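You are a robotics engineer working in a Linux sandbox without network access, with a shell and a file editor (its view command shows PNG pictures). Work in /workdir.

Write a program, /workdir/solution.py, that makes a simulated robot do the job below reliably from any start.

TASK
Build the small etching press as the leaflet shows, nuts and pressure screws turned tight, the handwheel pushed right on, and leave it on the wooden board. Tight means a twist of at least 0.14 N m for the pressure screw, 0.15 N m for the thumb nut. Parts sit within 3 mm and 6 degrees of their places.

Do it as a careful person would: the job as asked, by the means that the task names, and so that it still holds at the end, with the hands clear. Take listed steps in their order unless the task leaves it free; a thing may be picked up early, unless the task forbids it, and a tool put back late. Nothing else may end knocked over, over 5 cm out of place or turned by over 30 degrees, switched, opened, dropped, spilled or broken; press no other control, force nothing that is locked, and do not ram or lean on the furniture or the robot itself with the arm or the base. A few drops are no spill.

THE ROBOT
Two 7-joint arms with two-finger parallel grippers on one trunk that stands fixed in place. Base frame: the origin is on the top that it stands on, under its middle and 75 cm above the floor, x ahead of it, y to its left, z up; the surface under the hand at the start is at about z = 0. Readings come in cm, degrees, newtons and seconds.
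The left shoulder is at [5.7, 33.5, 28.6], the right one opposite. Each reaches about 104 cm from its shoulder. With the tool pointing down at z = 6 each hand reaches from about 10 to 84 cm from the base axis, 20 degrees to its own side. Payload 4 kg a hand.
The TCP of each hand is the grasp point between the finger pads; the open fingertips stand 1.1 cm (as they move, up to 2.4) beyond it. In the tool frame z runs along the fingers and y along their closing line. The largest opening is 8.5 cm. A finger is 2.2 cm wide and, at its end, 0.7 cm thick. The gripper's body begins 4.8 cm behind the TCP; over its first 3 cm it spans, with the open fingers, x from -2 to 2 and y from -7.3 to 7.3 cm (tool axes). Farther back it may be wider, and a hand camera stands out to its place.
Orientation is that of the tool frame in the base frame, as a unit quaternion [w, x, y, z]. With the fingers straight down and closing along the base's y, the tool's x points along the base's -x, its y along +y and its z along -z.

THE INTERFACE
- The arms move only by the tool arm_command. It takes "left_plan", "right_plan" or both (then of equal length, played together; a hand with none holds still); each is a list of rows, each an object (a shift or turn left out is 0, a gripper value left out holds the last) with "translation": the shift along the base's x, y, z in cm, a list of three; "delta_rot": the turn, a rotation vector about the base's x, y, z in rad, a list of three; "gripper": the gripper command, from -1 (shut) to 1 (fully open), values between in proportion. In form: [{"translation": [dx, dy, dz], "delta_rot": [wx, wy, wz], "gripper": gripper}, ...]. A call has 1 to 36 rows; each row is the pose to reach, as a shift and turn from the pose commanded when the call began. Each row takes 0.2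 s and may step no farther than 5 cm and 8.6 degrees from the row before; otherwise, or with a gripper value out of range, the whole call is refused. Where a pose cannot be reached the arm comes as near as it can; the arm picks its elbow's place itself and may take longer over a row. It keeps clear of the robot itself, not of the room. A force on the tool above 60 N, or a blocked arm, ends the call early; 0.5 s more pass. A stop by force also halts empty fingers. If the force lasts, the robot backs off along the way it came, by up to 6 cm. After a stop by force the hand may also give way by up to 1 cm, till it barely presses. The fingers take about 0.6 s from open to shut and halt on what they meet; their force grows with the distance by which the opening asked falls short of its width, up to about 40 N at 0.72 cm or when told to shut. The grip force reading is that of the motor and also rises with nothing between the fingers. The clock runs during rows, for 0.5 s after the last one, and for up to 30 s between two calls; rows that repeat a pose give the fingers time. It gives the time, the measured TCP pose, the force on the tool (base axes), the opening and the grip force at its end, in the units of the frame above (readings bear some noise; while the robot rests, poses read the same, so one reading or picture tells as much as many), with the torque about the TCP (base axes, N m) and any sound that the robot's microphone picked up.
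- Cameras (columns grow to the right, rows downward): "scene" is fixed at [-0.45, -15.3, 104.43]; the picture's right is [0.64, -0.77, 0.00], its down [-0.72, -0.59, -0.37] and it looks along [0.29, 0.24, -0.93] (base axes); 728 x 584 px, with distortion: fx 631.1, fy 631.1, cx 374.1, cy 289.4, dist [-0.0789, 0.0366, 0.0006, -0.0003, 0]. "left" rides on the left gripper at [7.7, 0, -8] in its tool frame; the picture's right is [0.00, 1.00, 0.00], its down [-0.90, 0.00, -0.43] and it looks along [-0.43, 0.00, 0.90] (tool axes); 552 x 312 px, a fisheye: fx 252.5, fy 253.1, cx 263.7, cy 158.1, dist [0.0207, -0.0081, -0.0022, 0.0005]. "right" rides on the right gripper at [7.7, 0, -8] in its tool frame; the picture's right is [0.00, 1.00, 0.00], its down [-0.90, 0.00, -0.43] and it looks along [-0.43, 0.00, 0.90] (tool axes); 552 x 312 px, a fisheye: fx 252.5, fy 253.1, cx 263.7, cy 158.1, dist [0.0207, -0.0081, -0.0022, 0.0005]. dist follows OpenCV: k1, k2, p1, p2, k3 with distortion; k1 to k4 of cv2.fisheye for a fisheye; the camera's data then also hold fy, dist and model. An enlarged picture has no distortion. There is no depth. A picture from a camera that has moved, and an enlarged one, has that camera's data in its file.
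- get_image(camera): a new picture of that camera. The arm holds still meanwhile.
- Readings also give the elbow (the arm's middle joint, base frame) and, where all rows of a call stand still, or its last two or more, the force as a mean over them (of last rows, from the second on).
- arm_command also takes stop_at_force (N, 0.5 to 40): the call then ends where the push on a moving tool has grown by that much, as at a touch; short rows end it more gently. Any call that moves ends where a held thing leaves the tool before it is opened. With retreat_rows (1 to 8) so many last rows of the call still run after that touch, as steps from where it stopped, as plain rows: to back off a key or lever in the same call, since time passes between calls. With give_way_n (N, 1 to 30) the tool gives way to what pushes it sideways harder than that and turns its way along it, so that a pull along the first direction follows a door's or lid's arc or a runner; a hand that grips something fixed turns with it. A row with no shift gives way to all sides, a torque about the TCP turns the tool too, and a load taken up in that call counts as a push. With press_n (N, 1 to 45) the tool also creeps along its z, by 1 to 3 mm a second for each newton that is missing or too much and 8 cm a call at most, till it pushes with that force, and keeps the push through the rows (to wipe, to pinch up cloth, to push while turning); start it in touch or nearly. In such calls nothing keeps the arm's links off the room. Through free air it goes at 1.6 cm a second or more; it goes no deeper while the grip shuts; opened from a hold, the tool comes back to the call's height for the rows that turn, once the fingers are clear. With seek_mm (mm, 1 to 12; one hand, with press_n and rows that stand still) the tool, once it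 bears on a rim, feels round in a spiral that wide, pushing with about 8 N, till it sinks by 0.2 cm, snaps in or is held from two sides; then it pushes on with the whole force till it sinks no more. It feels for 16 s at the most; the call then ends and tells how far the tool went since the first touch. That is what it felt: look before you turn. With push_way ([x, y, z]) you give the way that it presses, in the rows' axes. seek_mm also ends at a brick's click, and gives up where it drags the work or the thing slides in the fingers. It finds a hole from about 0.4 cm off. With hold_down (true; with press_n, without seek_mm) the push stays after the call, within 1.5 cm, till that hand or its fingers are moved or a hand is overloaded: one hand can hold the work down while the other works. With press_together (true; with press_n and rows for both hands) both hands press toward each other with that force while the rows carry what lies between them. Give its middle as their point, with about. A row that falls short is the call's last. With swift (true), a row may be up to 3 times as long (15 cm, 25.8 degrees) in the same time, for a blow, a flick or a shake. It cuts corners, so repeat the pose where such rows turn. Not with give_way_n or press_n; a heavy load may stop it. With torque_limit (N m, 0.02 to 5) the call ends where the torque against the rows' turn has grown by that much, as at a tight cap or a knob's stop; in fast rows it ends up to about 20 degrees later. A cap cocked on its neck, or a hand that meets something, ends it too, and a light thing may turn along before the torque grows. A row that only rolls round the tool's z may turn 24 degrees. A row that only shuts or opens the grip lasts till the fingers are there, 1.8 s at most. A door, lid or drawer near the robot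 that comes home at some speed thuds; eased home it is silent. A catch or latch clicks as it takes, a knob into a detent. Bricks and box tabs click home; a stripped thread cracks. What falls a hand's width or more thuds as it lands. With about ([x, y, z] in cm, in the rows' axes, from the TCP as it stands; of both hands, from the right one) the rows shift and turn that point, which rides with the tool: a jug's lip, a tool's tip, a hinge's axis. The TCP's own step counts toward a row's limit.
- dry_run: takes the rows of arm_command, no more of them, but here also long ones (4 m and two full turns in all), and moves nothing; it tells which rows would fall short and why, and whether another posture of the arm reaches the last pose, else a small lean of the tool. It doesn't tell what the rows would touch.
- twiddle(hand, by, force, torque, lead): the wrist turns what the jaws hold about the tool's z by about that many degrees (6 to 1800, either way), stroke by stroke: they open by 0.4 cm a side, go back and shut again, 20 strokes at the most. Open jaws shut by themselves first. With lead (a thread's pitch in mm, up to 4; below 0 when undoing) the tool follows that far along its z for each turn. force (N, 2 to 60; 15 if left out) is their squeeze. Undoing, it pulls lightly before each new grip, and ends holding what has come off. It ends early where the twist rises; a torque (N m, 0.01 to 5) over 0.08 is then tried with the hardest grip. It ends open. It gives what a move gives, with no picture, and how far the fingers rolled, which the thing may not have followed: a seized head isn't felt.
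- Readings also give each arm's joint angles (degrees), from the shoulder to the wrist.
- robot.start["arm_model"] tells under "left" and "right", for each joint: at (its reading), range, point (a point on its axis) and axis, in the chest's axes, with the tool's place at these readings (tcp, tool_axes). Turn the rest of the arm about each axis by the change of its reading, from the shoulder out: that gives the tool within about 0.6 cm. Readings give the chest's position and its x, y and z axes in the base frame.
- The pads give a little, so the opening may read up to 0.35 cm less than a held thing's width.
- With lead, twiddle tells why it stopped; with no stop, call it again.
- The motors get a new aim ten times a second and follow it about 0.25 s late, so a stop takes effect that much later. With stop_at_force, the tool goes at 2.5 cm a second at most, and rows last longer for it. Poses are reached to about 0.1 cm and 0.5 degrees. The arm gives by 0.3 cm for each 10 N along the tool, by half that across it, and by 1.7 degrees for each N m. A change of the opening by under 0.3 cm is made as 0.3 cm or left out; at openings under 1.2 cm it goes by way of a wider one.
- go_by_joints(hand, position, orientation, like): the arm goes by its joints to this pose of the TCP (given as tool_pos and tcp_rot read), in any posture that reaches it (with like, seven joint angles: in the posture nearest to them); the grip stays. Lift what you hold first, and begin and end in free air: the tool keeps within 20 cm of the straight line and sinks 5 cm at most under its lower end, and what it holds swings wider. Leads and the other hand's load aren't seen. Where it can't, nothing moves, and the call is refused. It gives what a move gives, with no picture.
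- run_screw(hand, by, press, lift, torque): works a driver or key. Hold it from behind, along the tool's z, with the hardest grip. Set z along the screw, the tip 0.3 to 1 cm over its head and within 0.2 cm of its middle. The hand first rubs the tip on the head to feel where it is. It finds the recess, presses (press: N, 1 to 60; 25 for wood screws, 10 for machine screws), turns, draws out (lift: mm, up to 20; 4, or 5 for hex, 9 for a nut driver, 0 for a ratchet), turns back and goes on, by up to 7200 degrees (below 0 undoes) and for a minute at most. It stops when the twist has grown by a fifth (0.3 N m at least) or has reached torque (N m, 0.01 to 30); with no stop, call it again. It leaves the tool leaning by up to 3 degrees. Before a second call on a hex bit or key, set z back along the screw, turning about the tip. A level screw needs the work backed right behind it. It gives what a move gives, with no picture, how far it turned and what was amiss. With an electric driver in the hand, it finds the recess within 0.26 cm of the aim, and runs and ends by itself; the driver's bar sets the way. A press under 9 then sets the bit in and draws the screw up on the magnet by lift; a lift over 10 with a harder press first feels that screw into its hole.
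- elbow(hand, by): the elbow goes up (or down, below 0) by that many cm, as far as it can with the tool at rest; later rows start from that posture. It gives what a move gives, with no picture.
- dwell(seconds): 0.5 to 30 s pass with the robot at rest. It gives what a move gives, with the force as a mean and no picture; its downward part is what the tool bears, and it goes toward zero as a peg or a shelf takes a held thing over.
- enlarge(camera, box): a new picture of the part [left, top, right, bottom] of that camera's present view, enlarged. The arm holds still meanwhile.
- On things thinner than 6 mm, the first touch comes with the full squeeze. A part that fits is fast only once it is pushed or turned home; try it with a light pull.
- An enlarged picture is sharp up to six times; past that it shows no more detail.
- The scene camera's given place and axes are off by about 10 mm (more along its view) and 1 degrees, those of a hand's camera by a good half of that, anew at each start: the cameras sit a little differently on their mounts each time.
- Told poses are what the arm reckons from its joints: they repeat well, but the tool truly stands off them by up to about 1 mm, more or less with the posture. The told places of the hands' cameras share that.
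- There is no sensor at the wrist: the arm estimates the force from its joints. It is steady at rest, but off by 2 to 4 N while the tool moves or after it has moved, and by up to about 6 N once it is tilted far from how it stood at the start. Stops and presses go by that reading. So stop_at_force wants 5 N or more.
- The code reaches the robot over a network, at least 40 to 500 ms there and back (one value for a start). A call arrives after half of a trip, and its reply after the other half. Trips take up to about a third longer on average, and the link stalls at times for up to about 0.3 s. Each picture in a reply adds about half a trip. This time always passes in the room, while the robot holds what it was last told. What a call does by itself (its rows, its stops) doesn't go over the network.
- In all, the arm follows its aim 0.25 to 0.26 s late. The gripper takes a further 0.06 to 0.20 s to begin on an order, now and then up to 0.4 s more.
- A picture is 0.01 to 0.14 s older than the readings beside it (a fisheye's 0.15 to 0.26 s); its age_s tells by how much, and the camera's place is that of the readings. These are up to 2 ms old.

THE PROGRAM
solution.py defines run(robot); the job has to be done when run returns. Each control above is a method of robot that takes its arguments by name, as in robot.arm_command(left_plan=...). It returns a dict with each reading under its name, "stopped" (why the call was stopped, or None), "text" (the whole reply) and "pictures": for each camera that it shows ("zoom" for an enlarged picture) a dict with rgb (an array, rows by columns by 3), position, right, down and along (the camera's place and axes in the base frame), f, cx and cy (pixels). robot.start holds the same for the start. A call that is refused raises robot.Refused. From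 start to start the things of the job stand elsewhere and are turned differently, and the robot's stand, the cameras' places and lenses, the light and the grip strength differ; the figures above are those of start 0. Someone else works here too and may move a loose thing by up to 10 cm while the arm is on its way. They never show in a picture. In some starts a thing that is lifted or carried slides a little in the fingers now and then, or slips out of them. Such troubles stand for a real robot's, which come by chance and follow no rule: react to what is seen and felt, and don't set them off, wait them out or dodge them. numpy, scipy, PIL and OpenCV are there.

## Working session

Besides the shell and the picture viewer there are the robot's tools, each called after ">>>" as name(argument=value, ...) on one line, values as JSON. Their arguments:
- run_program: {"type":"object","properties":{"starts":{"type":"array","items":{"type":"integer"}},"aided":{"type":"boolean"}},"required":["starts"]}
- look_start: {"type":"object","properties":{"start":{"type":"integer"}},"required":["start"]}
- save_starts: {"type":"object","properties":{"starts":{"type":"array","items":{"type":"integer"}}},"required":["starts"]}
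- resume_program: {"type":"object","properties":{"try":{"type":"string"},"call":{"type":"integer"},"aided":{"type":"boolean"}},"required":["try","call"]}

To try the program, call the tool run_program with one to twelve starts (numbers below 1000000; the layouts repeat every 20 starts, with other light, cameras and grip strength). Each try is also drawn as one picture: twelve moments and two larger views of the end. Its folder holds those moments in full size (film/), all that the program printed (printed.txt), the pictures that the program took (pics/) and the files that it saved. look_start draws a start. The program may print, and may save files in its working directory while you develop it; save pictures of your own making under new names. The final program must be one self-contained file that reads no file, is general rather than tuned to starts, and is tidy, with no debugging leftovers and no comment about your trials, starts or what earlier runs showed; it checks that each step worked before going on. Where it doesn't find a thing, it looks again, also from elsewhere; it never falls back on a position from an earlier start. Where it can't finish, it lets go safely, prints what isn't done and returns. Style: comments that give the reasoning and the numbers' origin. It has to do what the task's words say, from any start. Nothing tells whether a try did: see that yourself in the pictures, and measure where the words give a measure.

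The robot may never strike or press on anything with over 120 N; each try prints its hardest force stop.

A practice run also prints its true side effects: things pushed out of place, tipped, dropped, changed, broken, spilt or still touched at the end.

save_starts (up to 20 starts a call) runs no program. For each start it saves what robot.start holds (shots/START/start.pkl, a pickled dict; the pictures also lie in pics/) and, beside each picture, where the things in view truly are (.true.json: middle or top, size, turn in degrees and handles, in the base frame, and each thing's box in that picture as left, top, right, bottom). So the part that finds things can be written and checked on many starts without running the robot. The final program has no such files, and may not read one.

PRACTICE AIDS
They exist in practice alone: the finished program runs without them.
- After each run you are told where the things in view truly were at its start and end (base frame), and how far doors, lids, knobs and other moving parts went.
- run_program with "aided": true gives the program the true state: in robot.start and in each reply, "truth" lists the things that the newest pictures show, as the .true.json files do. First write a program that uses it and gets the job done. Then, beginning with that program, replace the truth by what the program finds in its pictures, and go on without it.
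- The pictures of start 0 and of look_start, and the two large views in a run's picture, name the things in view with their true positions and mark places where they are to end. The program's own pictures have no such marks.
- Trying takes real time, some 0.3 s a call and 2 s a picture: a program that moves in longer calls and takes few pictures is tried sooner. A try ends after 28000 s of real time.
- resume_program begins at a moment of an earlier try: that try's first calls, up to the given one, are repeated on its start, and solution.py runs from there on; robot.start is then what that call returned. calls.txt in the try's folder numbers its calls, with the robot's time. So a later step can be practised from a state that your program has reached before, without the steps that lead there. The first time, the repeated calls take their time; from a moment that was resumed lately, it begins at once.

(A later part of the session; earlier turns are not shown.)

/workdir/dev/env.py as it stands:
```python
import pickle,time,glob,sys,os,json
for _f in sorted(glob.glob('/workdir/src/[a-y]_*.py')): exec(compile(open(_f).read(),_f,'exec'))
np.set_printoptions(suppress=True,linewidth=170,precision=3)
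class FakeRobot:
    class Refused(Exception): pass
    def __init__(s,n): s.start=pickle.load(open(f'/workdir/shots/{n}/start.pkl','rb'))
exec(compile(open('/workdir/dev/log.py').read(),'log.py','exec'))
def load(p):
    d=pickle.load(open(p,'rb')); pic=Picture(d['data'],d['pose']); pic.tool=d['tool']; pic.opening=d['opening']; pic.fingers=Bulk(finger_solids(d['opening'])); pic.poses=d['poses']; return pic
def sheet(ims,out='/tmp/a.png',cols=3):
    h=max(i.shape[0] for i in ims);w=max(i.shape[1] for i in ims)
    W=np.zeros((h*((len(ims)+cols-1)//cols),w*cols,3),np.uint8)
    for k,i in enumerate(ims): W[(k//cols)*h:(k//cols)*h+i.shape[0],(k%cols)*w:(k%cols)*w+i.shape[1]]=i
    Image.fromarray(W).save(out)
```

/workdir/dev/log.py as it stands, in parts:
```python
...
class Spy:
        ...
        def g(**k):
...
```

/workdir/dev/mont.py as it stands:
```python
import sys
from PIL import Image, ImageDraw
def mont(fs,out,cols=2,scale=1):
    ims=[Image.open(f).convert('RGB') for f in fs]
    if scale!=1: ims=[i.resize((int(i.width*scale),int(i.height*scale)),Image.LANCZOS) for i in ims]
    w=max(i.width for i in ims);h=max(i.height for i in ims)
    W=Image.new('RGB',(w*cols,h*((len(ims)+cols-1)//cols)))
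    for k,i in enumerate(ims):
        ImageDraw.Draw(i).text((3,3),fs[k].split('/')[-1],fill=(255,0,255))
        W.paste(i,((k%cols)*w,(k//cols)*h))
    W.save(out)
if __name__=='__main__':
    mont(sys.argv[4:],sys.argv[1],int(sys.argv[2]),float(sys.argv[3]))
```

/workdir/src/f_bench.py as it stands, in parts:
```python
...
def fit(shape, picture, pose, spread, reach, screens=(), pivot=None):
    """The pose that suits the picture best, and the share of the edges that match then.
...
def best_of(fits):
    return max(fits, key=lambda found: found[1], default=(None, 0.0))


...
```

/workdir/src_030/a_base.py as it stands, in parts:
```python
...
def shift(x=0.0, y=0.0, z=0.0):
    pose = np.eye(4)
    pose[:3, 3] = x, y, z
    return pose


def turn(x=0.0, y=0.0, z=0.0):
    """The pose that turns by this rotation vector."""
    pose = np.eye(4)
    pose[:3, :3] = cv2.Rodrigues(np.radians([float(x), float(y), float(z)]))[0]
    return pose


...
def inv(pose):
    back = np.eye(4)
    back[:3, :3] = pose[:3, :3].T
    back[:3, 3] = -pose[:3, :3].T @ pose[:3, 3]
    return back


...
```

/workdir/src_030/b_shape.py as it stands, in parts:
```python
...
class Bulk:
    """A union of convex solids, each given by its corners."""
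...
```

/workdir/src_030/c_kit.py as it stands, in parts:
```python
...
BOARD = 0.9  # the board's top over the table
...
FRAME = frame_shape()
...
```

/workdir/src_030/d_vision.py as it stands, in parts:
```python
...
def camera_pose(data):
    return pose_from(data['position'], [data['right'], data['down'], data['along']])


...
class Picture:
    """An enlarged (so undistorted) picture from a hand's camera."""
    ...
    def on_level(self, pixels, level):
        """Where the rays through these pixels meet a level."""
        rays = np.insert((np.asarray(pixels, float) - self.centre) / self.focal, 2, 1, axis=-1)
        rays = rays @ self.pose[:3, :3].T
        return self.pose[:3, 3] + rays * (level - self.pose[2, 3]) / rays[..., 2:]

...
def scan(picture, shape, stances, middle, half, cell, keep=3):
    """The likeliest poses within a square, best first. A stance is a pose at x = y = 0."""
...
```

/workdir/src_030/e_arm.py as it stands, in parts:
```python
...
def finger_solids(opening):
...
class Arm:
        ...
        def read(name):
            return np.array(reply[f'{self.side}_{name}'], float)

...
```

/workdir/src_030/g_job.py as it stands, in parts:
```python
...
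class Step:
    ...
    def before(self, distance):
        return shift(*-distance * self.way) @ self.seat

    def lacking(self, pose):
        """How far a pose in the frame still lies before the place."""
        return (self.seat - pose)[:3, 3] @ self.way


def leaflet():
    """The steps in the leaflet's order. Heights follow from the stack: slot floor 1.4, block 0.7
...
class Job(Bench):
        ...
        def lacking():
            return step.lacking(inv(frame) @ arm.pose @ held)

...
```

>>> run_program(starts=[100,101,102,103,104,105,106,107,108,109,110,111])

```text
start 100: the program ran to its end; ended at 2556 s after 738 calls; force stops 0; side effects: none; picture: runs/030_start100/film.png
truly, at the start (base frame, cm): small press frame middle [31.8, 11.1, 5.8], turned -90.0 degrees; wooden board top [32.8, 11.1, 0.0], turned -90.0 degrees; bearing block middle [22.8, 25.6, 1.7], turned -90.0 degrees; bearing block middle [22.8, -3.4, 1.7], turned 90.0 degrees; guide roller middle [26.8, 40.1, 2.4], turned -90.0 degrees; bearing block middle [29.8, 25.6, 1.7], turned -90.0 degrees; bearing block middle [29.8, -3.4, 1.7], turned 90.0 degrees; guide roller middle [26.8, 45.1, 2.4], turned -90.0 degrees; lower roller middle [26.8, 33.1, 3.0], turned -90.0 degrees; upper roller middle [27.6, -10.9, 3.4], turned -90.0 degrees; press bed middle [41.3, 34.6, 3.2], turned -90.0 degrees; handwheel middle [23.8, -20.9, 4.9], turned -90.0 degrees; press bridge middle [45.0, -7.3, 2.0], turned -90.0 degrees; press bridge middle [45.0, -18.5, 2.0], turned -90.0 degrees; pressure screw middle [31.8, -17.9, 3.3], turned -90.0 degrees; thumb nut middle [37.9, -2.5, 1.6], turned 1.0 degrees
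truly, at the end (base frame, cm): small press frame middle [32.3, 11.2, 5.8], turned -91.0 degrees; wooden board top [32.8, 11.1, 0.0], turned -90.0 degrees; bearing block middle [37.8, 11.1, 3.1], turned -91.0 degrees; bearing block middle [37.7, 11.2, 7.7], turned 89.0 degrees; guide roller middle [32.2, 17.4, 4.1], turned -91.0 degrees; bearing block middle [26.8, 11.3, 3.1], turned -91.0 degrees; bearing block middle [26.8, 11.3, 7.7], turned 90.0 degrees; guide roller middle [32.2, 5.1, 4.1], turned -91.0 degrees; lower roller middle [32.3, 11.2, 3.5], turned -91.0 degrees; upper roller middle [31.1, 11.2, 7.3], turned -90.0 degrees; press bed middle [32.4, 11.2, 6.0], turned -91.0 degrees; handwheel middle [24.6, 11.3, 7.3], turned -90.0 degrees; press bridge middle [26.8, 11.3, 9.1], turned -91.0 degrees; press bridge middle [37.8, 11.1, 9.1], turned -91.0 degrees; pressure screw middle [37.8, 11.1, 10.9], turned -89.0 degrees; thumb nut middle [26.7, 8.6, 10.1], turned -10.0 degrees
The press is built.

start 101: the program ran to its end; ended at 2720 s after 772 calls; force stops 0; side effects: none; picture: runs/030_start101/film.png
truly, at the start (base frame, cm): small press frame middle [26.8, 1.1, 5.8], turned -90.0 degrees; wooden board top [27.8, 1.1, 0.0], turned -90.0 degrees; bearing block middle [17.8, 15.6, 1.7], turned -90.0 degrees; bearing block middle [17.8, -13.4, 1.7], turned 90.0 degrees; guide roller middle [21.8, 30.1, 2.4], turned -90.0 degrees; bearing block middle [24.8, 15.6, 1.7], turned -90.0 degrees; bearing block middle [24.8, -13.4, 1.7], turned 90.0 degrees; guide roller middle [21.8, 35.1, 2.4], turned -90.0 degrees; lower roller middle [21.8, 23.1, 3.0], turned -90.0 degrees; upper roller middle [22.6, -20.9, 3.4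], turned -90.0 degrees; press bed middle [36.3, 24.6, 3.2], turned -90.0 degrees; handwheel middle [18.8, -30.9, 4.9], turned -90.0 degrees; press bridge middle [40.0, -17.3, 2.0], turned -90.0 degrees; press bridge middle [40.0, -28.5, 2.0], turned -90.0 degrees; pressure screw middle [26.8, -27.9, 3.3], turned -90.0 degrees; thumb nut middle [33.6, -12.3, 1.6], turned 33.0 degrees
truly, at the end (base frame, cm): small press frame middle [27.3, 1.2, 5.8], turned -91.0 degrees; wooden board top [27.8, 1.1, 0.0], turned -90.0 degrees; bearing block middle [32.8, 1.1, 3.1], turned -91.0 degrees; bearing block middle [21.7, 1.2, 7.7], turned 89.0 degrees; guide roller middle [27.2, -5.0, 4.1], turned -91.0 degrees; bearing block middle [21.7, 1.2, 3.1], turned -91.0 degrees; bearing block middle [32.7, 1.1, 7.7], turned 89.0 degrees; guide roller middle [27.3, 7.4, 4.1], turned -91.0 degrees; lower roller middle [27.3, 1.2, 3.5], turned -91.0 degrees; upper roller middle [26.1, 1.2, 7.3], turned -91.0 degrees; press bed middle [27.3, 1.2, 6.0], turned -91.0 degrees; handwheel middle [19.6, 1.2, 7.3], turned -90.0 degrees; press bridge middle [32.8, 1.2, 9.1], turned -91.0 degrees; press bridge middle [21.8, 1.2, 9.1], turned -91.0 degrees; pressure screw middle [32.8, 1.2, 10.9], turned -91.0 degrees; thumb nut middle [32.8, 3.8, 10.1], turned 17.0 degrees
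The press is built.

start 102: the program ran to its end; ended at 3143 s after 887 calls; force stops 0; side effects: none; picture: runs/030_start102/film.png
truly, at the start (base frame, cm): small press frame middle [26.8, 1.1, 5.8], turned -90.0 degrees; wooden board top [27.8, 1.1, 0.0], turned -90.0 degrees; bearing block middle [17.8, 15.6, 1.7], turned -90.0 degrees; bearing block middle [17.8, -13.4, 1.7], turned 90.0 degrees; guide roller middle [21.8, 30.1, 2.4], turned -90.0 degrees; bearing block middle [24.8, 15.6, 1.7], turned -90.0 degrees; bearing block middle [24.8, -13.4, 1.7], turned 90.0 degrees; guide roller middle [21.8, 35.1, 2.4], turned -90.0 degrees; lower roller middle [21.8, 23.1, 3.0], turned -90.0 degrees; upper roller middle [22.6, -20.9, 3.4], turned -90.0 degrees; press bed middle [36.3, 24.6, 3.2], turned -90.0 degrees; handwheel middle [18.8, -30.9, 4.9], turned -90.0 degrees; press bridge middle [40.0, -17.3, 2.0], turned -90.0 degrees; press bridge middle [40.0, -28.5, 2.0], turned -90.0 degrees; pressure screw middle [26.8, -27.9, 3.3], turned -90.0 degrees; thumb nut middle [41.1, -10.5, 1.6], turned 174.0 degrees
truly, at the end (base frame, cm): small press frame middle [27.7, 1.1, 5.8], turned -91.0 degrees; wooden board top [27.8, 1.1, 0.0], turned -90.0 degrees; bearing block middle [33.2, 1.0, 3.1], turned -91.0 degrees; bearing block middle [33.1, 1.0, 7.7], turned 89.0 degrees; guide roller middle [27.6, -5.1, 4.1], turned -91.0 degrees; bearing block middle [22.2, 1.2, 3.1], turned -91.0 degrees; bearing block middle [22.2, 1.2, 7.7], turned 89.0 degrees; guide roller middle [27.8, 7.3, 4.1], turned -91.0 degrees; lower roller middle [27.6, 1.2, 3.5], turned -91.0 degrees; upper roller middle [26.5, 1.1, 7.3], turned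 -91.0 degrees; press bed middle [27.7, 1.1, 6.0], turned -91.0 degrees; handwheel middle [20.0, 1.2, 7.3], turned -90.0 degrees; press bridge middle [33.2, 1.0, 9.1], turned -91.0 degrees; press bridge middle [22.2, 1.2, 9.1], turned -91.0 degrees; pressure screw middle [33.2, 1.0, 10.9], turned -88.0 degrees; thumb nut middle [22.1, -1.5, 10.1], turned -20.0 degrees
bridge: a part slipped; looking again
thumb nut: a part slipped; looking again
The press is built.

start 103: the program ran to its end; ended at 2529 s after 723 calls; force stops 0; side effects: none; picture: runs/030_start103/film.png
truly, at the start (base frame, cm): small press frame middle [31.8, 1.1, 5.8], turned -90.0 degrees; wooden board top [32.8, 1.1, 0.0], turned -90.0 degrees; bearing block middle [22.8, 15.6, 1.7], turned -90.0 degrees; bearing block middle [22.8, -13.4, 1.7], turned 90.0 degrees; guide roller middle [26.8, 30.1, 2.4], turned -90.0 degrees; bearing block middle [34.3, -13.6, 1.7], turned 180.0 degrees; bearing block middle [29.8, -13.4, 1.7], turned 90.0 degrees; guide roller middle [26.8, 35.1, 2.4], turned -90.0 degrees; lower roller middle [26.8, 23.1, 3.0], turned -90.0 degrees; upper roller middle [27.6, -20.9, 3.4], turned -90.0 degrees; press bed middle [41.3, 24.6, 3.2], turned -90.0 degrees; handwheel middle [23.8, -30.9, 4.9], turned -90.0 degrees; press bridge middle [45.0, -17.3, 2.0], turned -90.0 degrees; press bridge middle [45.0, -28.5, 2.0], turned -90.0 degrees; pressure screw middle [31.8, -27.9, 3.3], turned -90.0 degrees; thumb nut middle [40.0, -14.4, 1.6], turned -90.0 degrees
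truly, at the end (base frame, cm): small press frame middle [32.0, 1.1, 5.8], turned -90.0 degrees; wooden board top [32.8, 1.1, 0.0], turned -90.0 degrees; bearing block middle [37.5, 1.1, 3.1], turned -90.0 degrees; bearing block middle [37.5, 1.1, 7.7], turned 90.0 degrees; guide roller middle [32.0, -5.1, 4.1], turned -90.0 degrees; bearing block middle [26.5, 1.1, 3.1], turned -90.0 degrees; bearing block middle [26.5, 1.1, 7.7], turned 90.0 degrees; guide roller middle [32.0, 7.3, 4.1], turned -90.0 degrees; lower roller middle [32.1, 1.1, 3.5], turned -90.0 degrees; upper roller middle [30.9, 1.1, 7.3], turned -90.0 degrees; press bed middle [32.1, 1.1, 6.0], turned -90.0 degrees; handwheel middle [24.4, 1.2, 7.3], turned -90.0 degrees; press bridge middle [37.6, 1.1, 9.1], turned -90.0 degrees; press bridge middle [26.6, 1.2, 9.1], turned -90.0 degrees; pressure screw middle [37.6, 1.1, 10.9], turned -89.0 degrees; thumb nut middle [26.5, 3.8, 10.1], turned -106.0 degrees
The press is built.

start 104: the program ran to its end; ended at 2477 s after 739 calls; force stops 0; side effects: none; picture: runs/030_start104/film.png
truly, at the start (base frame, cm): small press frame middle [31.8, -3.9, 5.8], turned -90.0 degrees; wooden board top [32.8, -3.9, 0.0], turned -90.0 degrees; bearing block middle [22.8, 10.6, 1.7], turned -90.0 degrees; bearing block middle [22.8, -18.4, 1.7], turned 90.0 degrees; guide roller middle [26.8, 25.1, 2.4], turned -90.0 degrees; bearing block middle [29.8, 10.6, 1.7], turned -90.0 degrees; bearing block middle [29.8, -18.4, 1.7], turned 90.0 degrees; guide roller middle [26.8, 30.1, 2.4], turned -90.0 degrees; lower roller middle [26.8, 18.1, 3.0], turned -90.0 degrees; upper roller middle [27.6, -25.9, 3.4], turned -90.0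 degrees; press bed middle [41.3, 19.6, 3.2], turned -90.0 degrees; handwheel middle [23.8, -35.9, 4.9], turned -90.0 degrees; press bridge middle [45.0, -22.3, 2.0], turned -90.0 degrees; press bridge middle [45.0, -33.5, 2.0], turned -90.0 degrees; pressure screw middle [31.8, -32.9, 3.3], turned -90.0 degrees; thumb nut middle [47.0, -16.1, 1.6], turned 102.0 degrees
truly, at the end (base frame, cm): small press frame middle [32.1, -3.9, 5.8], turned -90.0 degrees; wooden board top [32.8, -3.9, 0.0], turned -90.0 degrees; bearing block middle [26.6, -3.9, 3.1], turned -90.0 degrees; bearing block middle [37.5, -3.9, 7.7], turned 90.0 degrees; guide roller middle [32.2, 2.3, 4.1], turned -90.0 degrees; bearing block middle [37.6, -3.9, 3.1], turned -90.0 degrees; bearing block middle [26.5, -3.9, 7.7], turned 90.0 degrees; guide roller middle [32.0, -10.1, 4.1], turned -90.0 degrees; lower roller middle [32.1, -3.9, 3.5], turned -90.0 degrees; upper roller middle [30.9, -3.9, 7.3], turned -91.0 degrees; press bed middle [32.0, -4.0, 6.0], turned -90.0 degrees; handwheel middle [24.4, -3.8, 7.3], turned 90.0 degrees; press bridge middle [37.6, -3.9, 9.1], turned -90.0 degrees; press bridge middle [26.6, -3.8, 9.1], turned -90.0 degrees; pressure screw middle [26.6, -3.8, 10.9], turned -88.0 degrees; thumb nut middle [26.6, -6.6, 10.1], turned 107.0 degrees
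The press is built.

start 105: the program ran to its end; ended at 2528 s after 726 calls; force stops 0; side effects: none; picture: runs/030_start105/film.png
truly, at the start (base frame, cm): small press frame middle [31.8, 6.1, 5.8], turned -90.0 degrees; wooden board top [32.8, 6.1, 0.0], turned -90.0 degrees; bearing block middle [22.8, 20.6, 1.7], turned -90.0 degrees; bearing block middle [22.8, -8.4, 1.7], turned 90.0 degrees; guide roller middle [26.8, 35.1, 2.4], turned -90.0 degrees; bearing block middle [29.8, 20.6, 1.7], turned -90.0 degrees; bearing block middle [29.8, -8.4, 1.7], turned 90.0 degrees; guide roller middle [26.8, 40.1, 2.4], turned -90.0 degrees; lower roller middle [26.8, 28.1, 3.0], turned -90.0 degrees; upper roller middle [27.6, -15.9, 3.4], turned -90.0 degrees; press bed middle [41.3, 29.6, 3.2], turned -90.0 degrees; handwheel middle [23.8, -25.9, 4.9], turned -90.0 degrees; press bridge middle [45.0, -12.3, 2.0], turned -90.0 degrees; press bridge middle [45.0, -23.5, 2.0], turned -90.0 degrees; pressure screw middle [31.8, -22.9, 3.3], turned -90.0 degrees; thumb nut middle [42.5, -5.1, 1.6], turned 119.0 degrees
truly, at the end (base frame, cm): small press frame middle [32.4, 6.2, 5.8], turned -91.0 degrees; wooden board top [32.8, 6.1, 0.0], turned -90.0 degrees; bearing block middle [37.9, 6.2, 3.1], turned -90.0 degrees; bearing block middle [26.9, 6.3, 7.7], turned 89.0 degrees; guide roller middle [32.4, 0.0, 4.1], turned -91.0 degrees; bearing block middle [26.9, 6.3, 3.1], turned -91.0 degrees; bearing block middle [37.9, 6.1, 7.7], turned 89.0 degrees; guide roller middle [32.5, 12.4, 4.1], turned -91.0 degrees; lower roller middle [32.4, 6.2, 3.5], turned -91.0 degrees; upper roller middle [31.2, 6.2, 7.3], turned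 -91.0 degrees; press bed middle [32.4, 6.1, 6.0], turned -91.0 degrees; handwheel middle [24.7, 6.3, 7.3], turned -90.0 degrees; press bridge middle [37.9, 6.2, 9.1], turned -91.0 degrees; press bridge middle [26.9, 6.3, 9.1], turned -91.0 degrees; pressure screw middle [37.9, 6.2, 10.9], turned -91.0 degrees; thumb nut middle [26.9, 9.0, 10.1], turned 113.0 degrees
The press is built.

start 106: the program ran to its end; ended at 2650 s after 693 calls; force stops 0; side effects: none; picture: runs/030_start106/film.png
truly, at the start (base frame, cm): small press frame middle [31.8, 6.1, 5.8], turned -90.0 degrees; wooden board top [32.8, 6.1, 0.0], turned -90.0 degrees; bearing block middle [22.8, 20.6, 1.7], turned -90.0 degrees; bearing block middle [22.8, -8.4, 1.7], turned 90.0 degrees; guide roller middle [26.8, 35.1, 2.4], turned -90.0 degrees; bearing block middle [29.8, 20.6, 1.7], turned -90.0 degrees; bearing block middle [29.8, -8.4, 1.7], turned 90.0 degrees; guide roller middle [26.8, 40.1, 2.4], turned -90.0 degrees; lower roller middle [26.8, 28.1, 3.0], turned -90.0 degrees; upper roller middle [27.6, -15.9, 3.4], turned -90.0 degrees; press bed middle [41.3, 29.6, 3.2], turned -90.0 degrees; handwheel middle [23.8, -25.9, 4.9], turned -90.0 degrees; press bridge middle [45.0, -12.3, 2.0], turned -90.0 degrees; press bridge middle [45.0, -23.5, 2.0], turned -90.0 degrees; pressure screw middle [31.8, -22.9, 3.3], turned -90.0 degrees; thumb nut middle [40.5, -5.6, 1.6], turned -112.0 degrees
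truly, at the end (base frame, cm): small press frame middle [32.4, 6.2, 5.8], turned -91.0 degrees; wooden board top [32.8, 6.1, 0.0], turned -90.0 degrees; bearing block middle [37.9, 6.1, 3.1], turned -91.0 degrees; bearing block middle [26.8, 6.2, 7.7], turned 89.0 degrees; guide roller middle [32.3, -0.1, 4.1], turned -91.0 degrees; bearing block middle [26.8, 6.3, 3.1], turned -91.0 degrees; bearing block middle [37.8, 6.1, 7.7], turned 89.0 degrees; guide roller middle [32.4, 12.3, 4.1], turned -91.0 degrees; lower roller middle [32.4, 6.2, 3.5], turned -91.0 degrees; upper roller middle [31.2, 6.2, 7.3], turned -91.0 degrees; press bed middle [32.5, 6.2, 6.0], turned -91.0 degrees; handwheel middle [24.7, 6.3, 7.2], turned -90.0 degrees; press bridge middle [37.9, 6.1, 9.1], turned -91.0 degrees; press bridge middle [26.9, 6.3, 9.1], turned -91.0 degrees; pressure screw middle [37.9, 6.1, 10.9], turned -91.0 degrees; thumb nut middle [26.8, 3.5, 10.1], turned -102.0 degrees
The press is built.

start 107: the program ran to its end; ended at 2681 s after 715 calls; force stops 0; side effects: none; picture: runs/030_start107/film.png
truly, at the start (base frame, cm): small press frame middle [31.8, 11.1, 5.8], turned -90.0 degrees; wooden board top [32.8, 11.1, 0.0], turned -90.0 degrees; bearing block middle [22.8, 25.6, 1.7], turned -90.0 degrees; bearing block middle [22.8, -3.4, 1.7], turned 90.0 degrees; guide roller middle [26.8, 40.1, 2.4], turned -90.0 degrees; bearing block middle [29.8, 25.6, 1.7], turned -90.0 degrees; bearing block middle [29.8, -3.4, 1.7], turned 90.0 degrees; guide roller middle [26.8, 45.1, 2.4], turned -90.0 degrees; lower roller middle [26.8, 33.1, 3.0], turned -90.0 degrees; upper roller middle [27.6, -10.9, 3.4], turned -90.0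 degrees; press bed middle [41.3, 34.6, 3.2], turned -90.0 degrees; handwheel middle [23.8, -20.9, 4.9], turned -90.0 degrees; press bridge middle [45.0, -7.3, 2.0], turned -90.0 degrees; press bridge middle [45.0, -18.5, 2.0], turned -90.0 degrees; pressure screw middle [31.8, -17.9, 3.3], turned -90.0 degrees; thumb nut middle [35.1, -1.5, 1.6], turned 30.0 degrees
truly, at the end (base frame, cm): small press frame middle [32.4, 11.2, 5.8], turned -91.0 degrees; wooden board top [32.8, 11.1, 0.0], turned -90.0 degrees; bearing block middle [37.9, 11.2, 3.1], turned -90.0 degrees; bearing block middle [37.9, 11.2, 7.7], turned 89.0 degrees; guide roller middle [32.5, 17.4, 4.1], turned -91.0 degrees; bearing block middle [26.9, 11.3, 3.1], turned -90.0 degrees; bearing block middle [26.9, 11.3, 7.7], turned 90.0 degrees; guide roller middle [32.4, 5.1, 4.1], turned -91.0 degrees; lower roller middle [32.4, 11.3, 3.5], turned -90.0 degrees; upper roller middle [31.2, 11.2, 7.3], turned -90.0 degrees; press bed middle [32.5, 11.2, 6.0], turned -91.0 degrees; handwheel middle [24.7, 11.3, 7.3], turned -90.0 degrees; press bridge middle [26.9, 11.3, 9.1], turned -91.0 degrees; press bridge middle [38.0, 11.2, 9.1], turned -91.0 degrees; pressure screw middle [26.9, 11.3, 10.9], turned -91.0 degrees; thumb nut middle [26.9, 8.6, 10.1], turned 20.0 degrees
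The press is built.

start 108: the program ran to its end; ended at 2470 s after 676 calls; force stops 0; side effects: none; picture: runs/030_start108/film.png
truly, at the start (base frame, cm): small press frame middle [31.8, 6.1, 5.8], turned -90.0 degrees; wooden board top [32.8, 6.1, 0.0], turned -90.0 degrees; bearing block middle [22.8, 20.6, 1.7], turned -90.0 degrees; bearing block middle [22.8, -8.4, 1.7], turned 90.0 degrees; guide roller middle [26.8, 35.1, 2.4], turned -90.0 degrees; bearing block middle [29.8, 20.6, 1.7], turned -90.0 degrees; bearing block middle [29.8, -8.4, 1.7], turned 90.0 degrees; guide roller middle [26.8, 40.1, 2.4], turned -90.0 degrees; lower roller middle [26.8, 28.1, 3.0], turned -90.0 degrees; upper roller middle [27.6, -15.9, 3.4], turned -90.0 degrees; press bed middle [41.3, 29.6, 3.2], turned -90.0 degrees; handwheel middle [23.8, -25.9, 4.9], turned -90.0 degrees; press bridge middle [45.0, -12.3, 2.0], turned -90.0 degrees; press bridge middle [45.0, -23.5, 2.0], turned -90.0 degrees; pressure screw middle [31.8, -22.9, 3.3], turned -90.0 degrees; thumb nut middle [36.9, -7.0, 1.6], turned 104.0 degrees
truly, at the end (base frame, cm): small press frame middle [32.3, 6.2, 5.8], turned -91.0 degrees; wooden board top [32.8, 6.1, 0.0], turned -90.0 degrees; bearing block middle [37.8, 6.2, 3.1], turned -90.0 degrees; bearing block middle [26.8, 6.3, 7.7], turned 89.0 degrees; guide roller middle [32.2, 0.0, 4.1], turned -91.0 degrees; bearing block middle [26.8, 6.3, 3.1], turned -91.0 degrees; bearing block middle [37.8, 6.1, 7.7], turned 89.0 degrees; guide roller middle [32.3, 12.4, 4.1], turned -91.0 degrees; lower roller middle [32.3, 6.2, 3.5], turned -91.0 degrees; upper roller middle [31.1, 6.2, 7.3], turned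 -91.0 degrees; press bed middle [32.3, 6.1, 6.0], turned -91.0 degrees; handwheel middle [24.6, 6.4, 7.3], turned -91.0 degrees; press bridge middle [26.8, 6.2, 9.1], turned -91.0 degrees; press bridge middle [37.9, 6.1, 9.1], turned -91.0 degrees; pressure screw middle [37.9, 6.1, 10.9], turned -89.0 degrees; thumb nut middle [26.8, 3.6, 10.1], turned 82.0 degrees
The press is built.

start 109: the program ran to its end; ended at 2469 s after 730 calls; force stops 0; side effects: none; picture: runs/030_start109/film.png
truly, at the start (base frame, cm): small press frame middle [26.8, 16.1, 5.8], turned -90.0 degrees; wooden board top [27.8, 16.1, 0.0], turned -90.0 degrees; bearing block middle [17.8, 30.6, 1.7], turned -90.0 degrees; bearing block middle [17.8, 1.6, 1.7], turned 90.0 degrees; guide roller middle [21.8, 45.1, 2.4], turned -90.0 degrees; bearing block middle [24.8, 30.6, 1.7], turned -90.0 degrees; bearing block middle [24.8, 1.6, 1.7], turned 90.0 degrees; guide roller middle [21.8, 50.1, 2.4], turned -90.0 degrees; lower roller middle [21.8, 38.1, 3.0], turned -90.0 degrees; upper roller middle [22.6, -5.9, 3.4], turned -90.0 degrees; press bed middle [36.3, 39.6, 3.2], turned -90.0 degrees; handwheel middle [18.8, -15.9, 4.9], turned -90.0 degrees; press bridge middle [40.0, -2.3, 2.0], turned -90.0 degrees; press bridge middle [40.0, -13.5, 2.0], turned -90.0 degrees; pressure screw middle [26.8, -12.9, 3.3], turned -90.0 degrees; thumb nut middle [33.6, 3.6, 1.6], turned 143.0 degrees
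truly, at the end (base frame, cm): small press frame middle [27.0, 16.1, 5.8], turned -90.0 degrees; wooden board top [27.8, 16.1, 0.0], turned -90.0 degrees; bearing block middle [21.5, 16.1, 3.1], turned -90.0 degrees; bearing block middle [32.5, 16.1, 7.7], turned 90.0 degrees; guide roller middle [27.1, 22.3, 4.1], turned -90.0 degrees; bearing block middle [32.5, 16.1, 3.1], turned -90.0 degrees; bearing block middle [21.5, 16.1, 7.7], turned 90.0 degrees; guide roller middle [27.0, 9.9, 4.1], turned -90.0 degrees; lower roller middle [27.0, 16.1, 3.5], turned -90.0 degrees; upper roller middle [25.8, 16.1, 7.3], turned -90.0 degrees; press bed middle [27.1, 16.1, 6.0], turned -90.0 degrees; handwheel middle [19.3, 16.1, 7.3], turned 90.0 degrees; press bridge middle [32.5, 16.1, 9.1], turned -90.0 degrees; press bridge middle [21.5, 16.2, 9.1], turned -90.0 degrees; pressure screw middle [32.5, 16.1, 10.9], turned -89.0 degrees; thumb nut middle [32.5, 18.8, 10.1], turned 139.0 degrees
The press is built.

start 110: the program ran to its end; ended at 2443 s after 702 calls; force stops 0; side effects: none; picture: runs/030_start110/film.png
truly, at the start (base frame, cm): small press frame middle [31.8, 16.1, 5.8], turned -90.0 degrees; wooden board top [32.8, 16.1, 0.0], turned -90.0 degrees; bearing block middle [22.8, 30.6, 1.7], turned -90.0 degrees; bearing block middle [22.8, 1.6, 1.7], turned 90.0 degrees; guide roller middle [26.8, 45.1, 2.4], turned -90.0 degrees; bearing block middle [43.6, 11.4, 1.7], turned 130.0 degrees; bearing block middle [29.8, 1.6, 1.7], turned 90.0 degrees; guide roller middle [26.8, 50.1, 2.4], turned -90.0 degrees; lower roller middle [26.8, 38.1, 3.0], turned -90.0 degrees; upper roller middle [27.6, -5.9, 3.4], turned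 -90.0 degrees; press bed middle [41.3, 39.6, 3.2], turned -90.0 degrees; handwheel middle [23.8, -15.9, 4.9], turned -90.0 degrees; press bridge middle [45.0, -2.3, 2.0], turned -90.0 degrees; press bridge middle [45.0, -13.5, 2.0], turned -90.0 degrees; pressure screw middle [31.8, -12.9, 3.3], turned -90.0 degrees; thumb nut middle [41.3, 4.5, 1.6], turned -51.0 degrees
truly, at the end (base frame, cm): small press frame middle [32.0, 16.2, 5.8], turned -90.0 degrees; wooden board top [32.8, 16.1, 0.0], turned -90.0 degrees; bearing block middle [37.4, 16.1, 3.1], turned -90.0 degrees; bearing block middle [37.4, 16.1, 7.7], turned 90.0 degrees; guide roller middle [32.0, 22.4, 4.1], turned -90.0 degrees; bearing block middle [26.5, 16.2, 3.1], turned -90.0 degrees; bearing block middle [26.4, 16.2, 7.7], turned 90.0 degrees; guide roller middle [31.9, 9.9, 4.1], turned -90.0 degrees; lower roller middle [32.0, 16.2, 3.5], turned -90.0 degrees; upper roller middle [30.8, 16.2, 7.3], turned -91.0 degrees; press bed middle [32.0, 16.1, 6.0], turned -90.0 degrees; handwheel middle [24.3, 16.2, 7.3], turned -91.0 degrees; press bridge middle [26.5, 16.3, 9.1], turned -91.0 degrees; press bridge middle [37.5, 16.2, 9.1], turned -91.0 degrees; pressure screw middle [26.5, 16.3, 10.9], turned -91.0 degrees; thumb nut middle [26.4, 13.5, 10.1], turned -68.0 degrees
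The press is built.

start 111: the program ran to its end; ended at 2415 s after 700 calls; force stops 0; side effects: none; picture: runs/030_start111/film.png
truly, at the start (base frame, cm): small press frame middle [31.8, 6.1, 5.8], turned -90.0 degrees; wooden board top [32.8, 6.1, 0.0], turned -90.0 degrees; bearing block middle [22.8, 20.6, 1.7], turned -90.0 degrees; bearing block middle [22.8, -8.4, 1.7], turned 90.0 degrees; guide roller middle [26.8, 35.1, 2.4], turned -90.0 degrees; bearing block middle [44.9, -3.9, 1.7], turned -91.0 degrees; bearing block middle [29.8, -8.4, 1.7], turned 90.0 degrees; guide roller middle [26.8, 40.1, 2.4], turned -90.0 degrees; lower roller middle [26.8, 28.1, 3.0], turned -90.0 degrees; upper roller middle [27.6, -15.9, 3.4], turned -90.0 degrees; press bed middle [41.3, 29.6, 3.2], turned -90.0 degrees; handwheel middle [23.8, -25.9, 4.9], turned -90.0 degrees; press bridge middle [45.0, -12.3, 2.0], turned -90.0 degrees; press bridge middle [45.0, -23.5, 2.0], turned -90.0 degrees; pressure screw middle [31.8, -22.9, 3.3], turned -90.0 degrees; thumb nut middle [40.0, -9.4, 1.6], turned -90.0 degrees
truly, at the end (base frame, cm): small press frame middle [32.4, 6.1, 5.8], turned -91.0 degrees; wooden board top [32.8, 6.1, 0.0], turned -90.0 degrees; bearing block middle [26.9, 6.2, 3.1], turned -91.0 degrees; bearing block middle [26.9, 6.2, 7.7], turned 89.0 degrees; guide roller middle [32.3, -0.1, 4.1], turned -91.0 degrees; bearing block middle [37.9, 6.1, 3.1], turned -91.0 degrees; bearing block middle [37.9, 6.1, 7.7], turned 89.0 degrees; guide roller middle [32.5, 12.3, 4.1], turned -91.0 degrees; lower roller middle [32.4, 6.2, 3.5], turned -91.0 degrees; upper roller middle [31.2, 6.1, 7.3], turned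 -91.0 degrees; press bed middle [32.5, 6.1, 6.0], turned -91.0 degrees; handwheel middle [24.7, 6.3, 7.3], turned -91.0 degrees; press bridge middle [26.9, 6.2, 9.1], turned -91.0 degrees; press bridge middle [38.0, 6.0, 9.1], turned -91.0 degrees; pressure screw middle [38.0, 6.0, 10.9], turned -90.0 degrees; thumb nut middle [37.9, 8.8, 10.1], turned -100.0 degrees
The press is built.
```

```bash
cd /workdir && ls runs/030_start102 runs/030_start102/film && cat runs/030_start102/printed.txt && grep -n "twiddle" runs/030_start102/calls.txt | cut -c1-260 | head -12 && ls runs/030_start102/pics | tail -8 && ls runs/030_start102/pics | wc -l
```

```text
runs/030_start102:
calls.txt
film
film.png
pics
printed.txt
solution.py

runs/030_start102/film:
00_0s.png
01_69s.png
02_137s.png
03_251s.png
04_396s.png
05_610s.png
06_983s.png
07_1274s.png
08_1730s.png
09_2144s.png
10_2688s.png
11_3143s.png
bridge: a part slipped; looking again
thumb nut: a part slipped; looking again
The press is built.
470:470 1077.5 s twiddle
473:473 1142.6 s twiddle
476:476 1206.8 s twiddle
479:479 1224.3 s twiddle
482:482 1239.5 s twiddle
486:486 1255.7 s twiddle
515:515 1356.8 s twiddle
518:518 1422.6 s twiddle
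522:522 1488.1 s twiddle
525:525 1504.8 s twiddle
553:553 1602.1 s twiddle
556:556 1665.9 s twiddle
944_zoom.json
944_zoom.png
945_zoom.json
945_zoom.png
949_zoom.json
949_zoom.png
950_zoom.json
950_zoom.png
366
```

View /workdir/runs/030_start102/film.png

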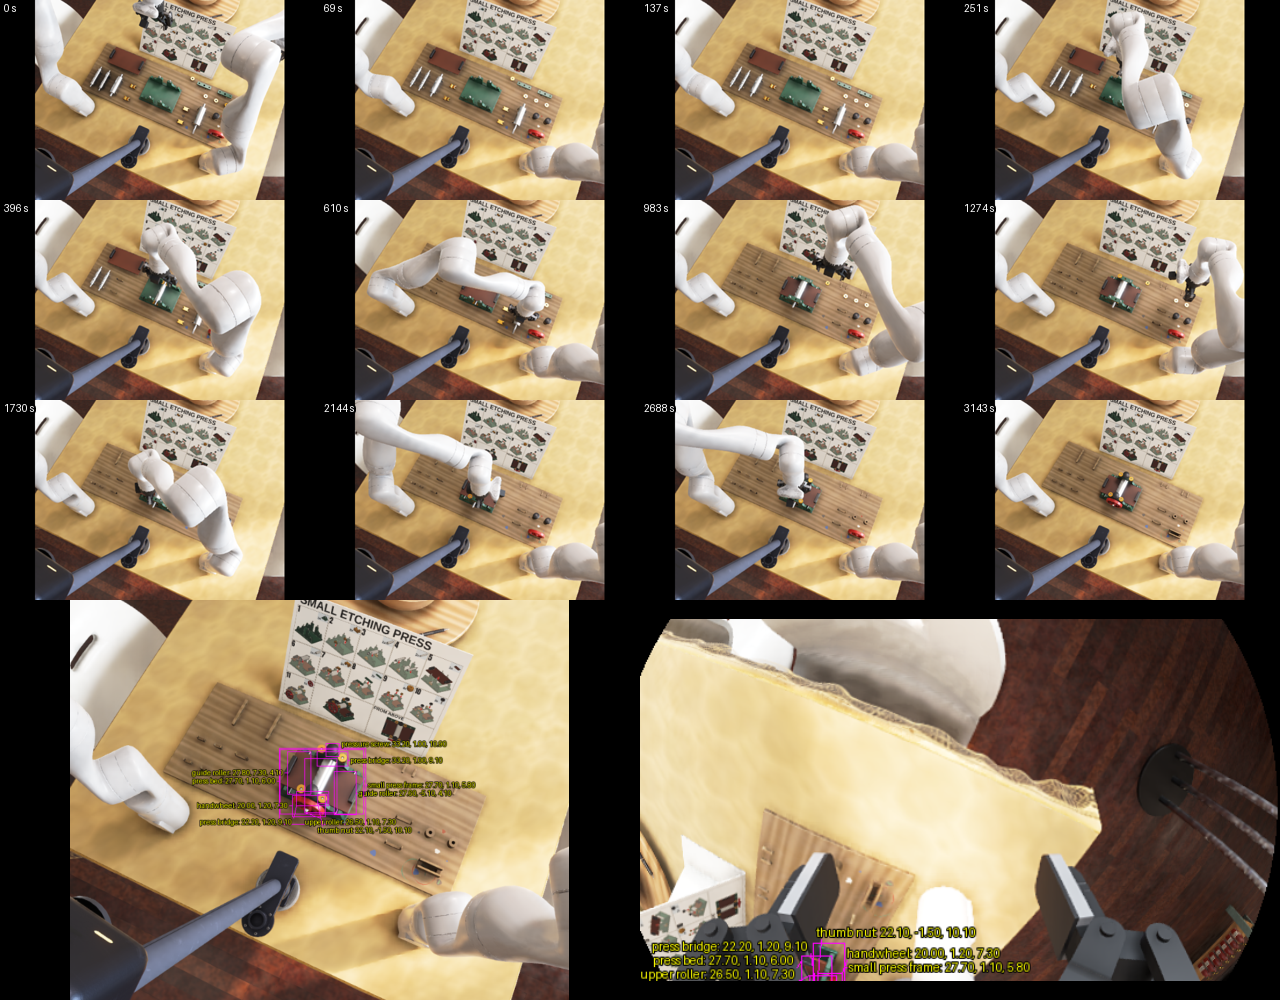

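```bash
cd /workdir && fs=""; for n in $(seq 100 111); do f=$(ls runs/030_start$n/pics/*_zoom.png | sort -V | tail -2 | head -1); cp $f /tmp/end$n.png; fs="$fs /tmp/end$n.png"; done; python3 dev/mont.py /tmp/a.png 4 0.85 $fs; for n in $(seq 100 111); do echo "$n: $(grep -c twiddle runs/030_start$n/calls.txt) twiddles; $(tr '\n' '|' < runs/030_start$n/printed.txt)"; done; cmp solution.py runs/030_start100/solution.py && echo same
```

```text
100: 33 twiddles; The press is built.|
101: 27 twiddles; The press is built.|
102: 29 twiddles; bridge: a part slipped; looking again|thumb nut: a part slipped; looking again|The press is built.|
103: 29 twiddles; The press is built.|
104: 31 twiddles; The press is built.|
105: 35 twiddles; The press is built.|
106: 32 twiddles; The press is built.|
107: 33 twiddles; The press is built.|
108: 32 twiddles; The press is built.|
109: 28 twiddles; The press is built.|
110: 33 twiddles; The press is built.|
111: 34 twiddles; The press is built.|
same
```

View /tmp/a.png

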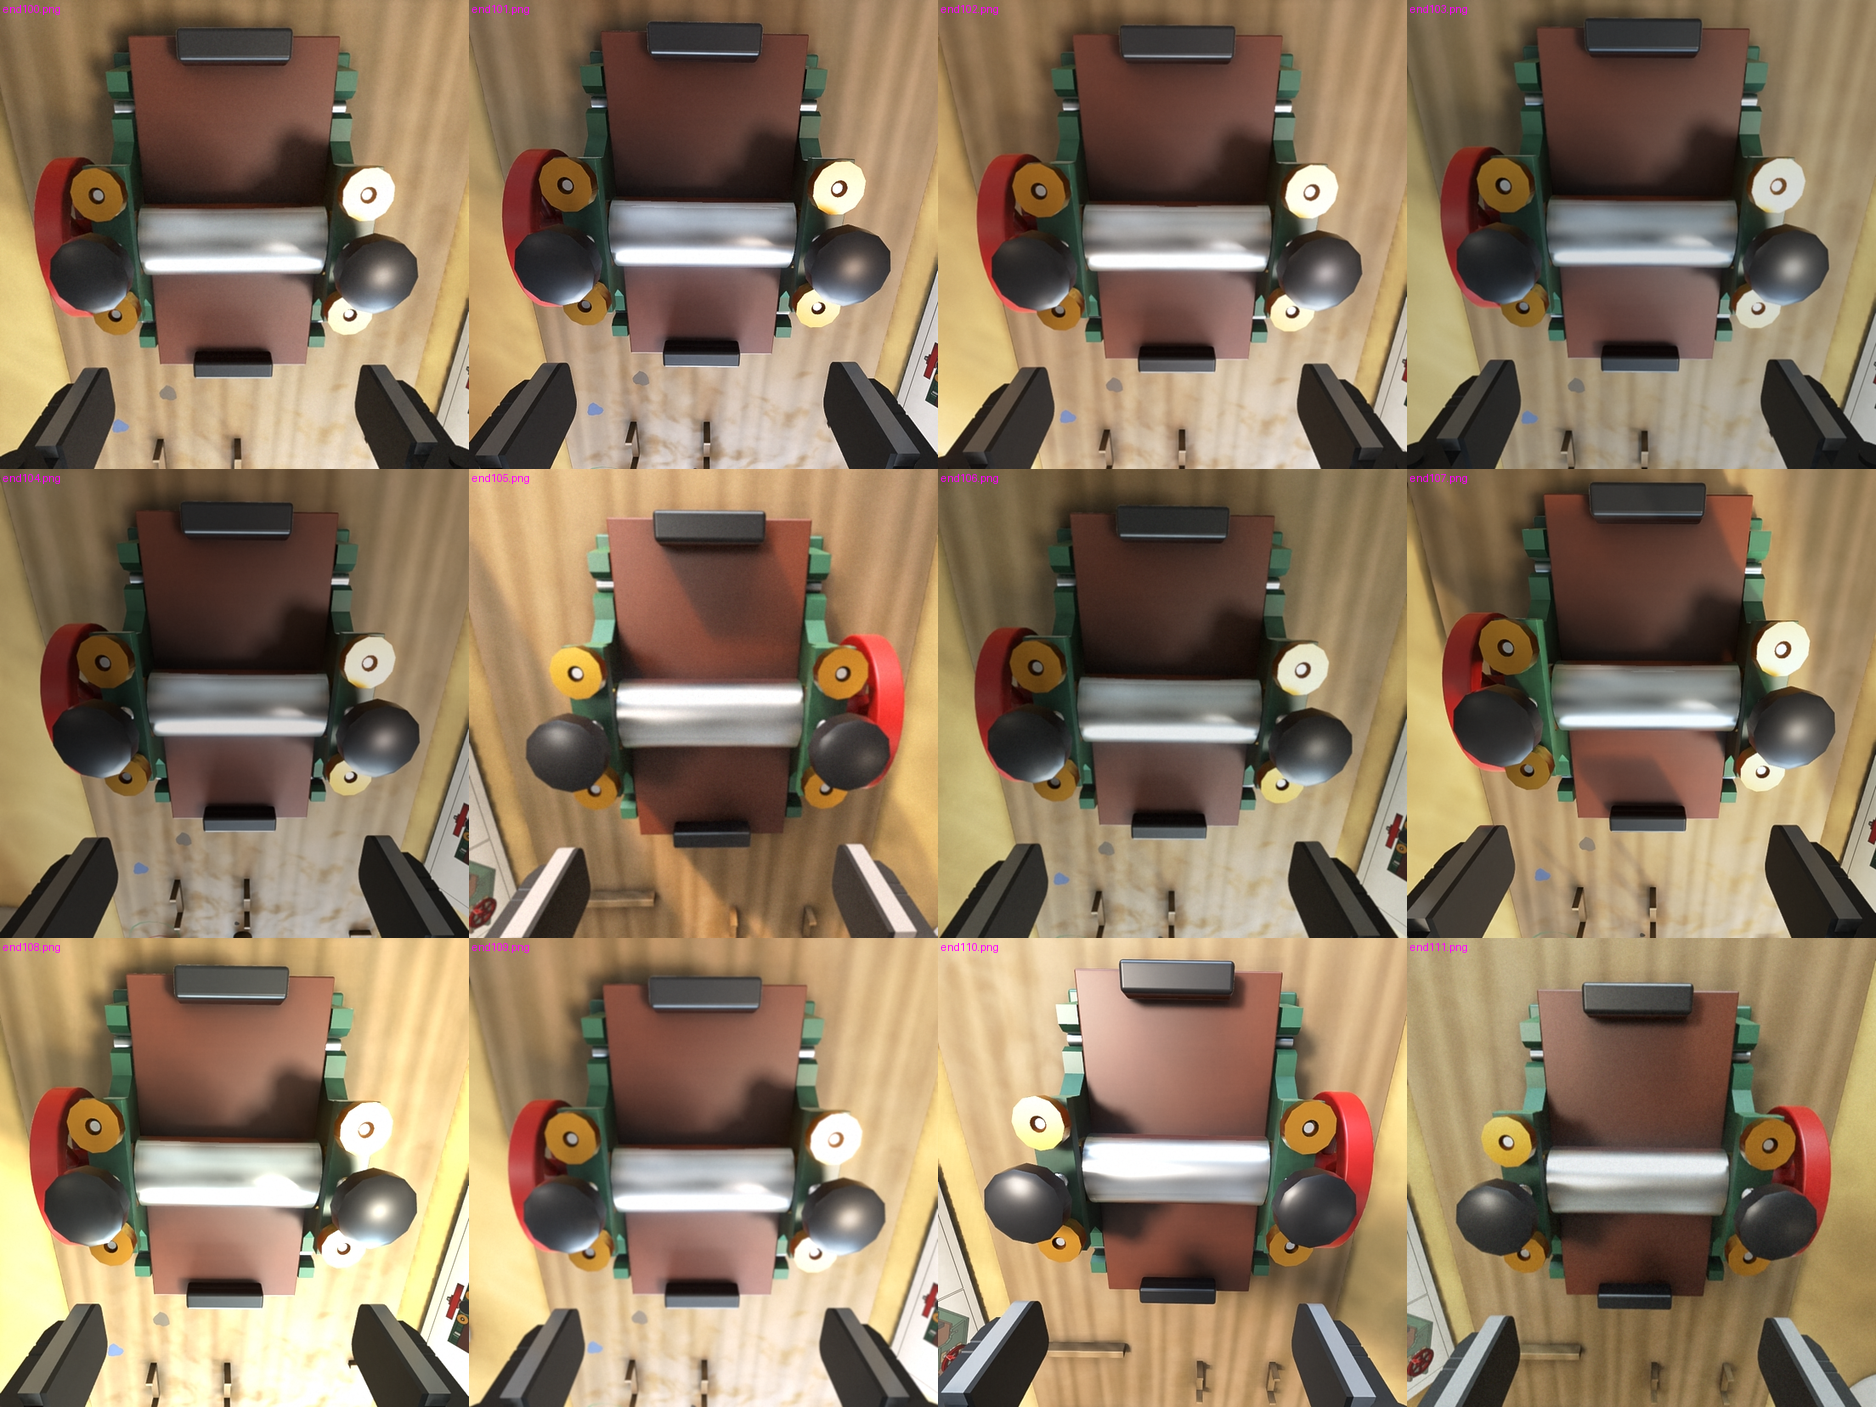

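```bash
cd /workdir && cat > dev/t_end.py <<'EOF'
exec(open('/workdir/dev/env.py').read())
import re
steps=leaflet()
for run in sys.argv[1:]:
    f=sorted(glob.glob(f'/workdir/runs/{run}/pics/*_zoom.png'),key=lambda s:int(re.findall(r'(\d+)_zoom',s)[0]))[-2]
    d=json.load(open(f[:-4]+'.json')); d['rgb']=np.array(Image.open(f).convert('RGB'))
    pic=Picture(d,camera_pose(d)); pic.tool=shift(z=200); pic.fingers=Bulk(finger_solids(8.5))
    near=pic.on_level(pic.size/2,5)
    stances=[shift(z=BOARD+z)@turn(z=y) for y in (-4,-2,0,2,4) for z in (-1,-.5,0,.5,1)]
    fr,m=best_of(fit(FRAME,pic,g,[1,1,1,2,2,2],0.5,[(s.kind.shape,g@s.seat) for s in steps]) for _,g in scan(pic,FRAME,stances,near,6,0.15,keep=4))
    for _ in range(2): fr,m=fit(FRAME,pic,fr,[.3,.3,.3,1,1,1],0.2,[(s.kind.shape,fr@s.seat) for s in steps])
    out=[]
    for s in steps:
        if not s.pitch: continue
        scr=[(FRAME,fr)]+[(o.kind.shape,fr@o.seat) for o in steps if o is not s]
        p,k=best_of(fit(s.kind.shape,pic,fr@s.before(h)@turn(z=a),[.05,.05,.3,.5,.5,5],0.25,scr) for a in (0,10,20) for h in (0,.3,.6))
        out.append(f'{-(-s.lacking(inv(fr)@p)):+.2f}({k:.2f})')
    print(run,f'frame {m:.2f}',*out,flush=True)
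EOF
python3 dev/t_end.py $(cd runs; ls -d 030_*)
```

```text
030_start100 frame 0.36 -0.09(0.20) -0.13(0.36) -0.08(0.42) +0.46(0.34) +0.73(0.22) +0.23(0.26)
030_start101 frame 0.31 +0.49(0.47) +0.25(0.36) -0.17(0.22) +0.37(0.33) +0.61(0.42) -0.04(0.11)
030_start102 frame 0.90 +0.04(0.99) -0.01(0.92) +0.07(0.96) -0.04(0.98) +0.02(0.95) -0.00(0.91)
030_start103 frame 0.90 +0.04(0.97) +0.01(0.92) +0.04(0.99) -0.03(0.97) -0.00(0.95) -0.02(0.91)
030_start104 frame 0.89 +0.01(0.96) -0.02(0.94) +0.02(0.97) -0.03(0.99) -0.01(0.92) +0.00(0.84)
030_start105 frame 0.36 -0.39(0.34) -0.12(0.46) -0.15(0.24) +0.47(0.28) +0.66(0.17) -0.06(0.10)
030_start106 frame 0.43 -0.44(0.93) -0.43(0.40) -0.26(0.28) +0.04(0.23) -0.53(0.43) -0.23(0.17)
030_start107 frame 0.91 -0.01(0.97) -0.03(0.97) +0.03(0.99) -0.04(0.98) +0.01(0.92) -0.02(0.93)
030_start108 frame 0.94 +0.10(0.94) +0.02(0.98) +0.05(0.97) -0.02(0.99) +0.04(0.89) +0.00(0.96)
030_start109 frame 0.90 +0.12(0.85) +0.03(0.94) +0.08(0.95) -0.04(0.98) +0.00(0.88) -0.03(0.93)
030_start110 frame 0.93 -0.03(0.97) -0.03(0.94) -0.01(0.98) +0.03(0.99) +0.03(0.95) -0.03(0.97)
030_start111 frame 0.89 -0.03(0.97) -0.01(0.96) -0.02(0.98) +0.04(0.98) -0.04(0.86) -0.03(0.96)
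```

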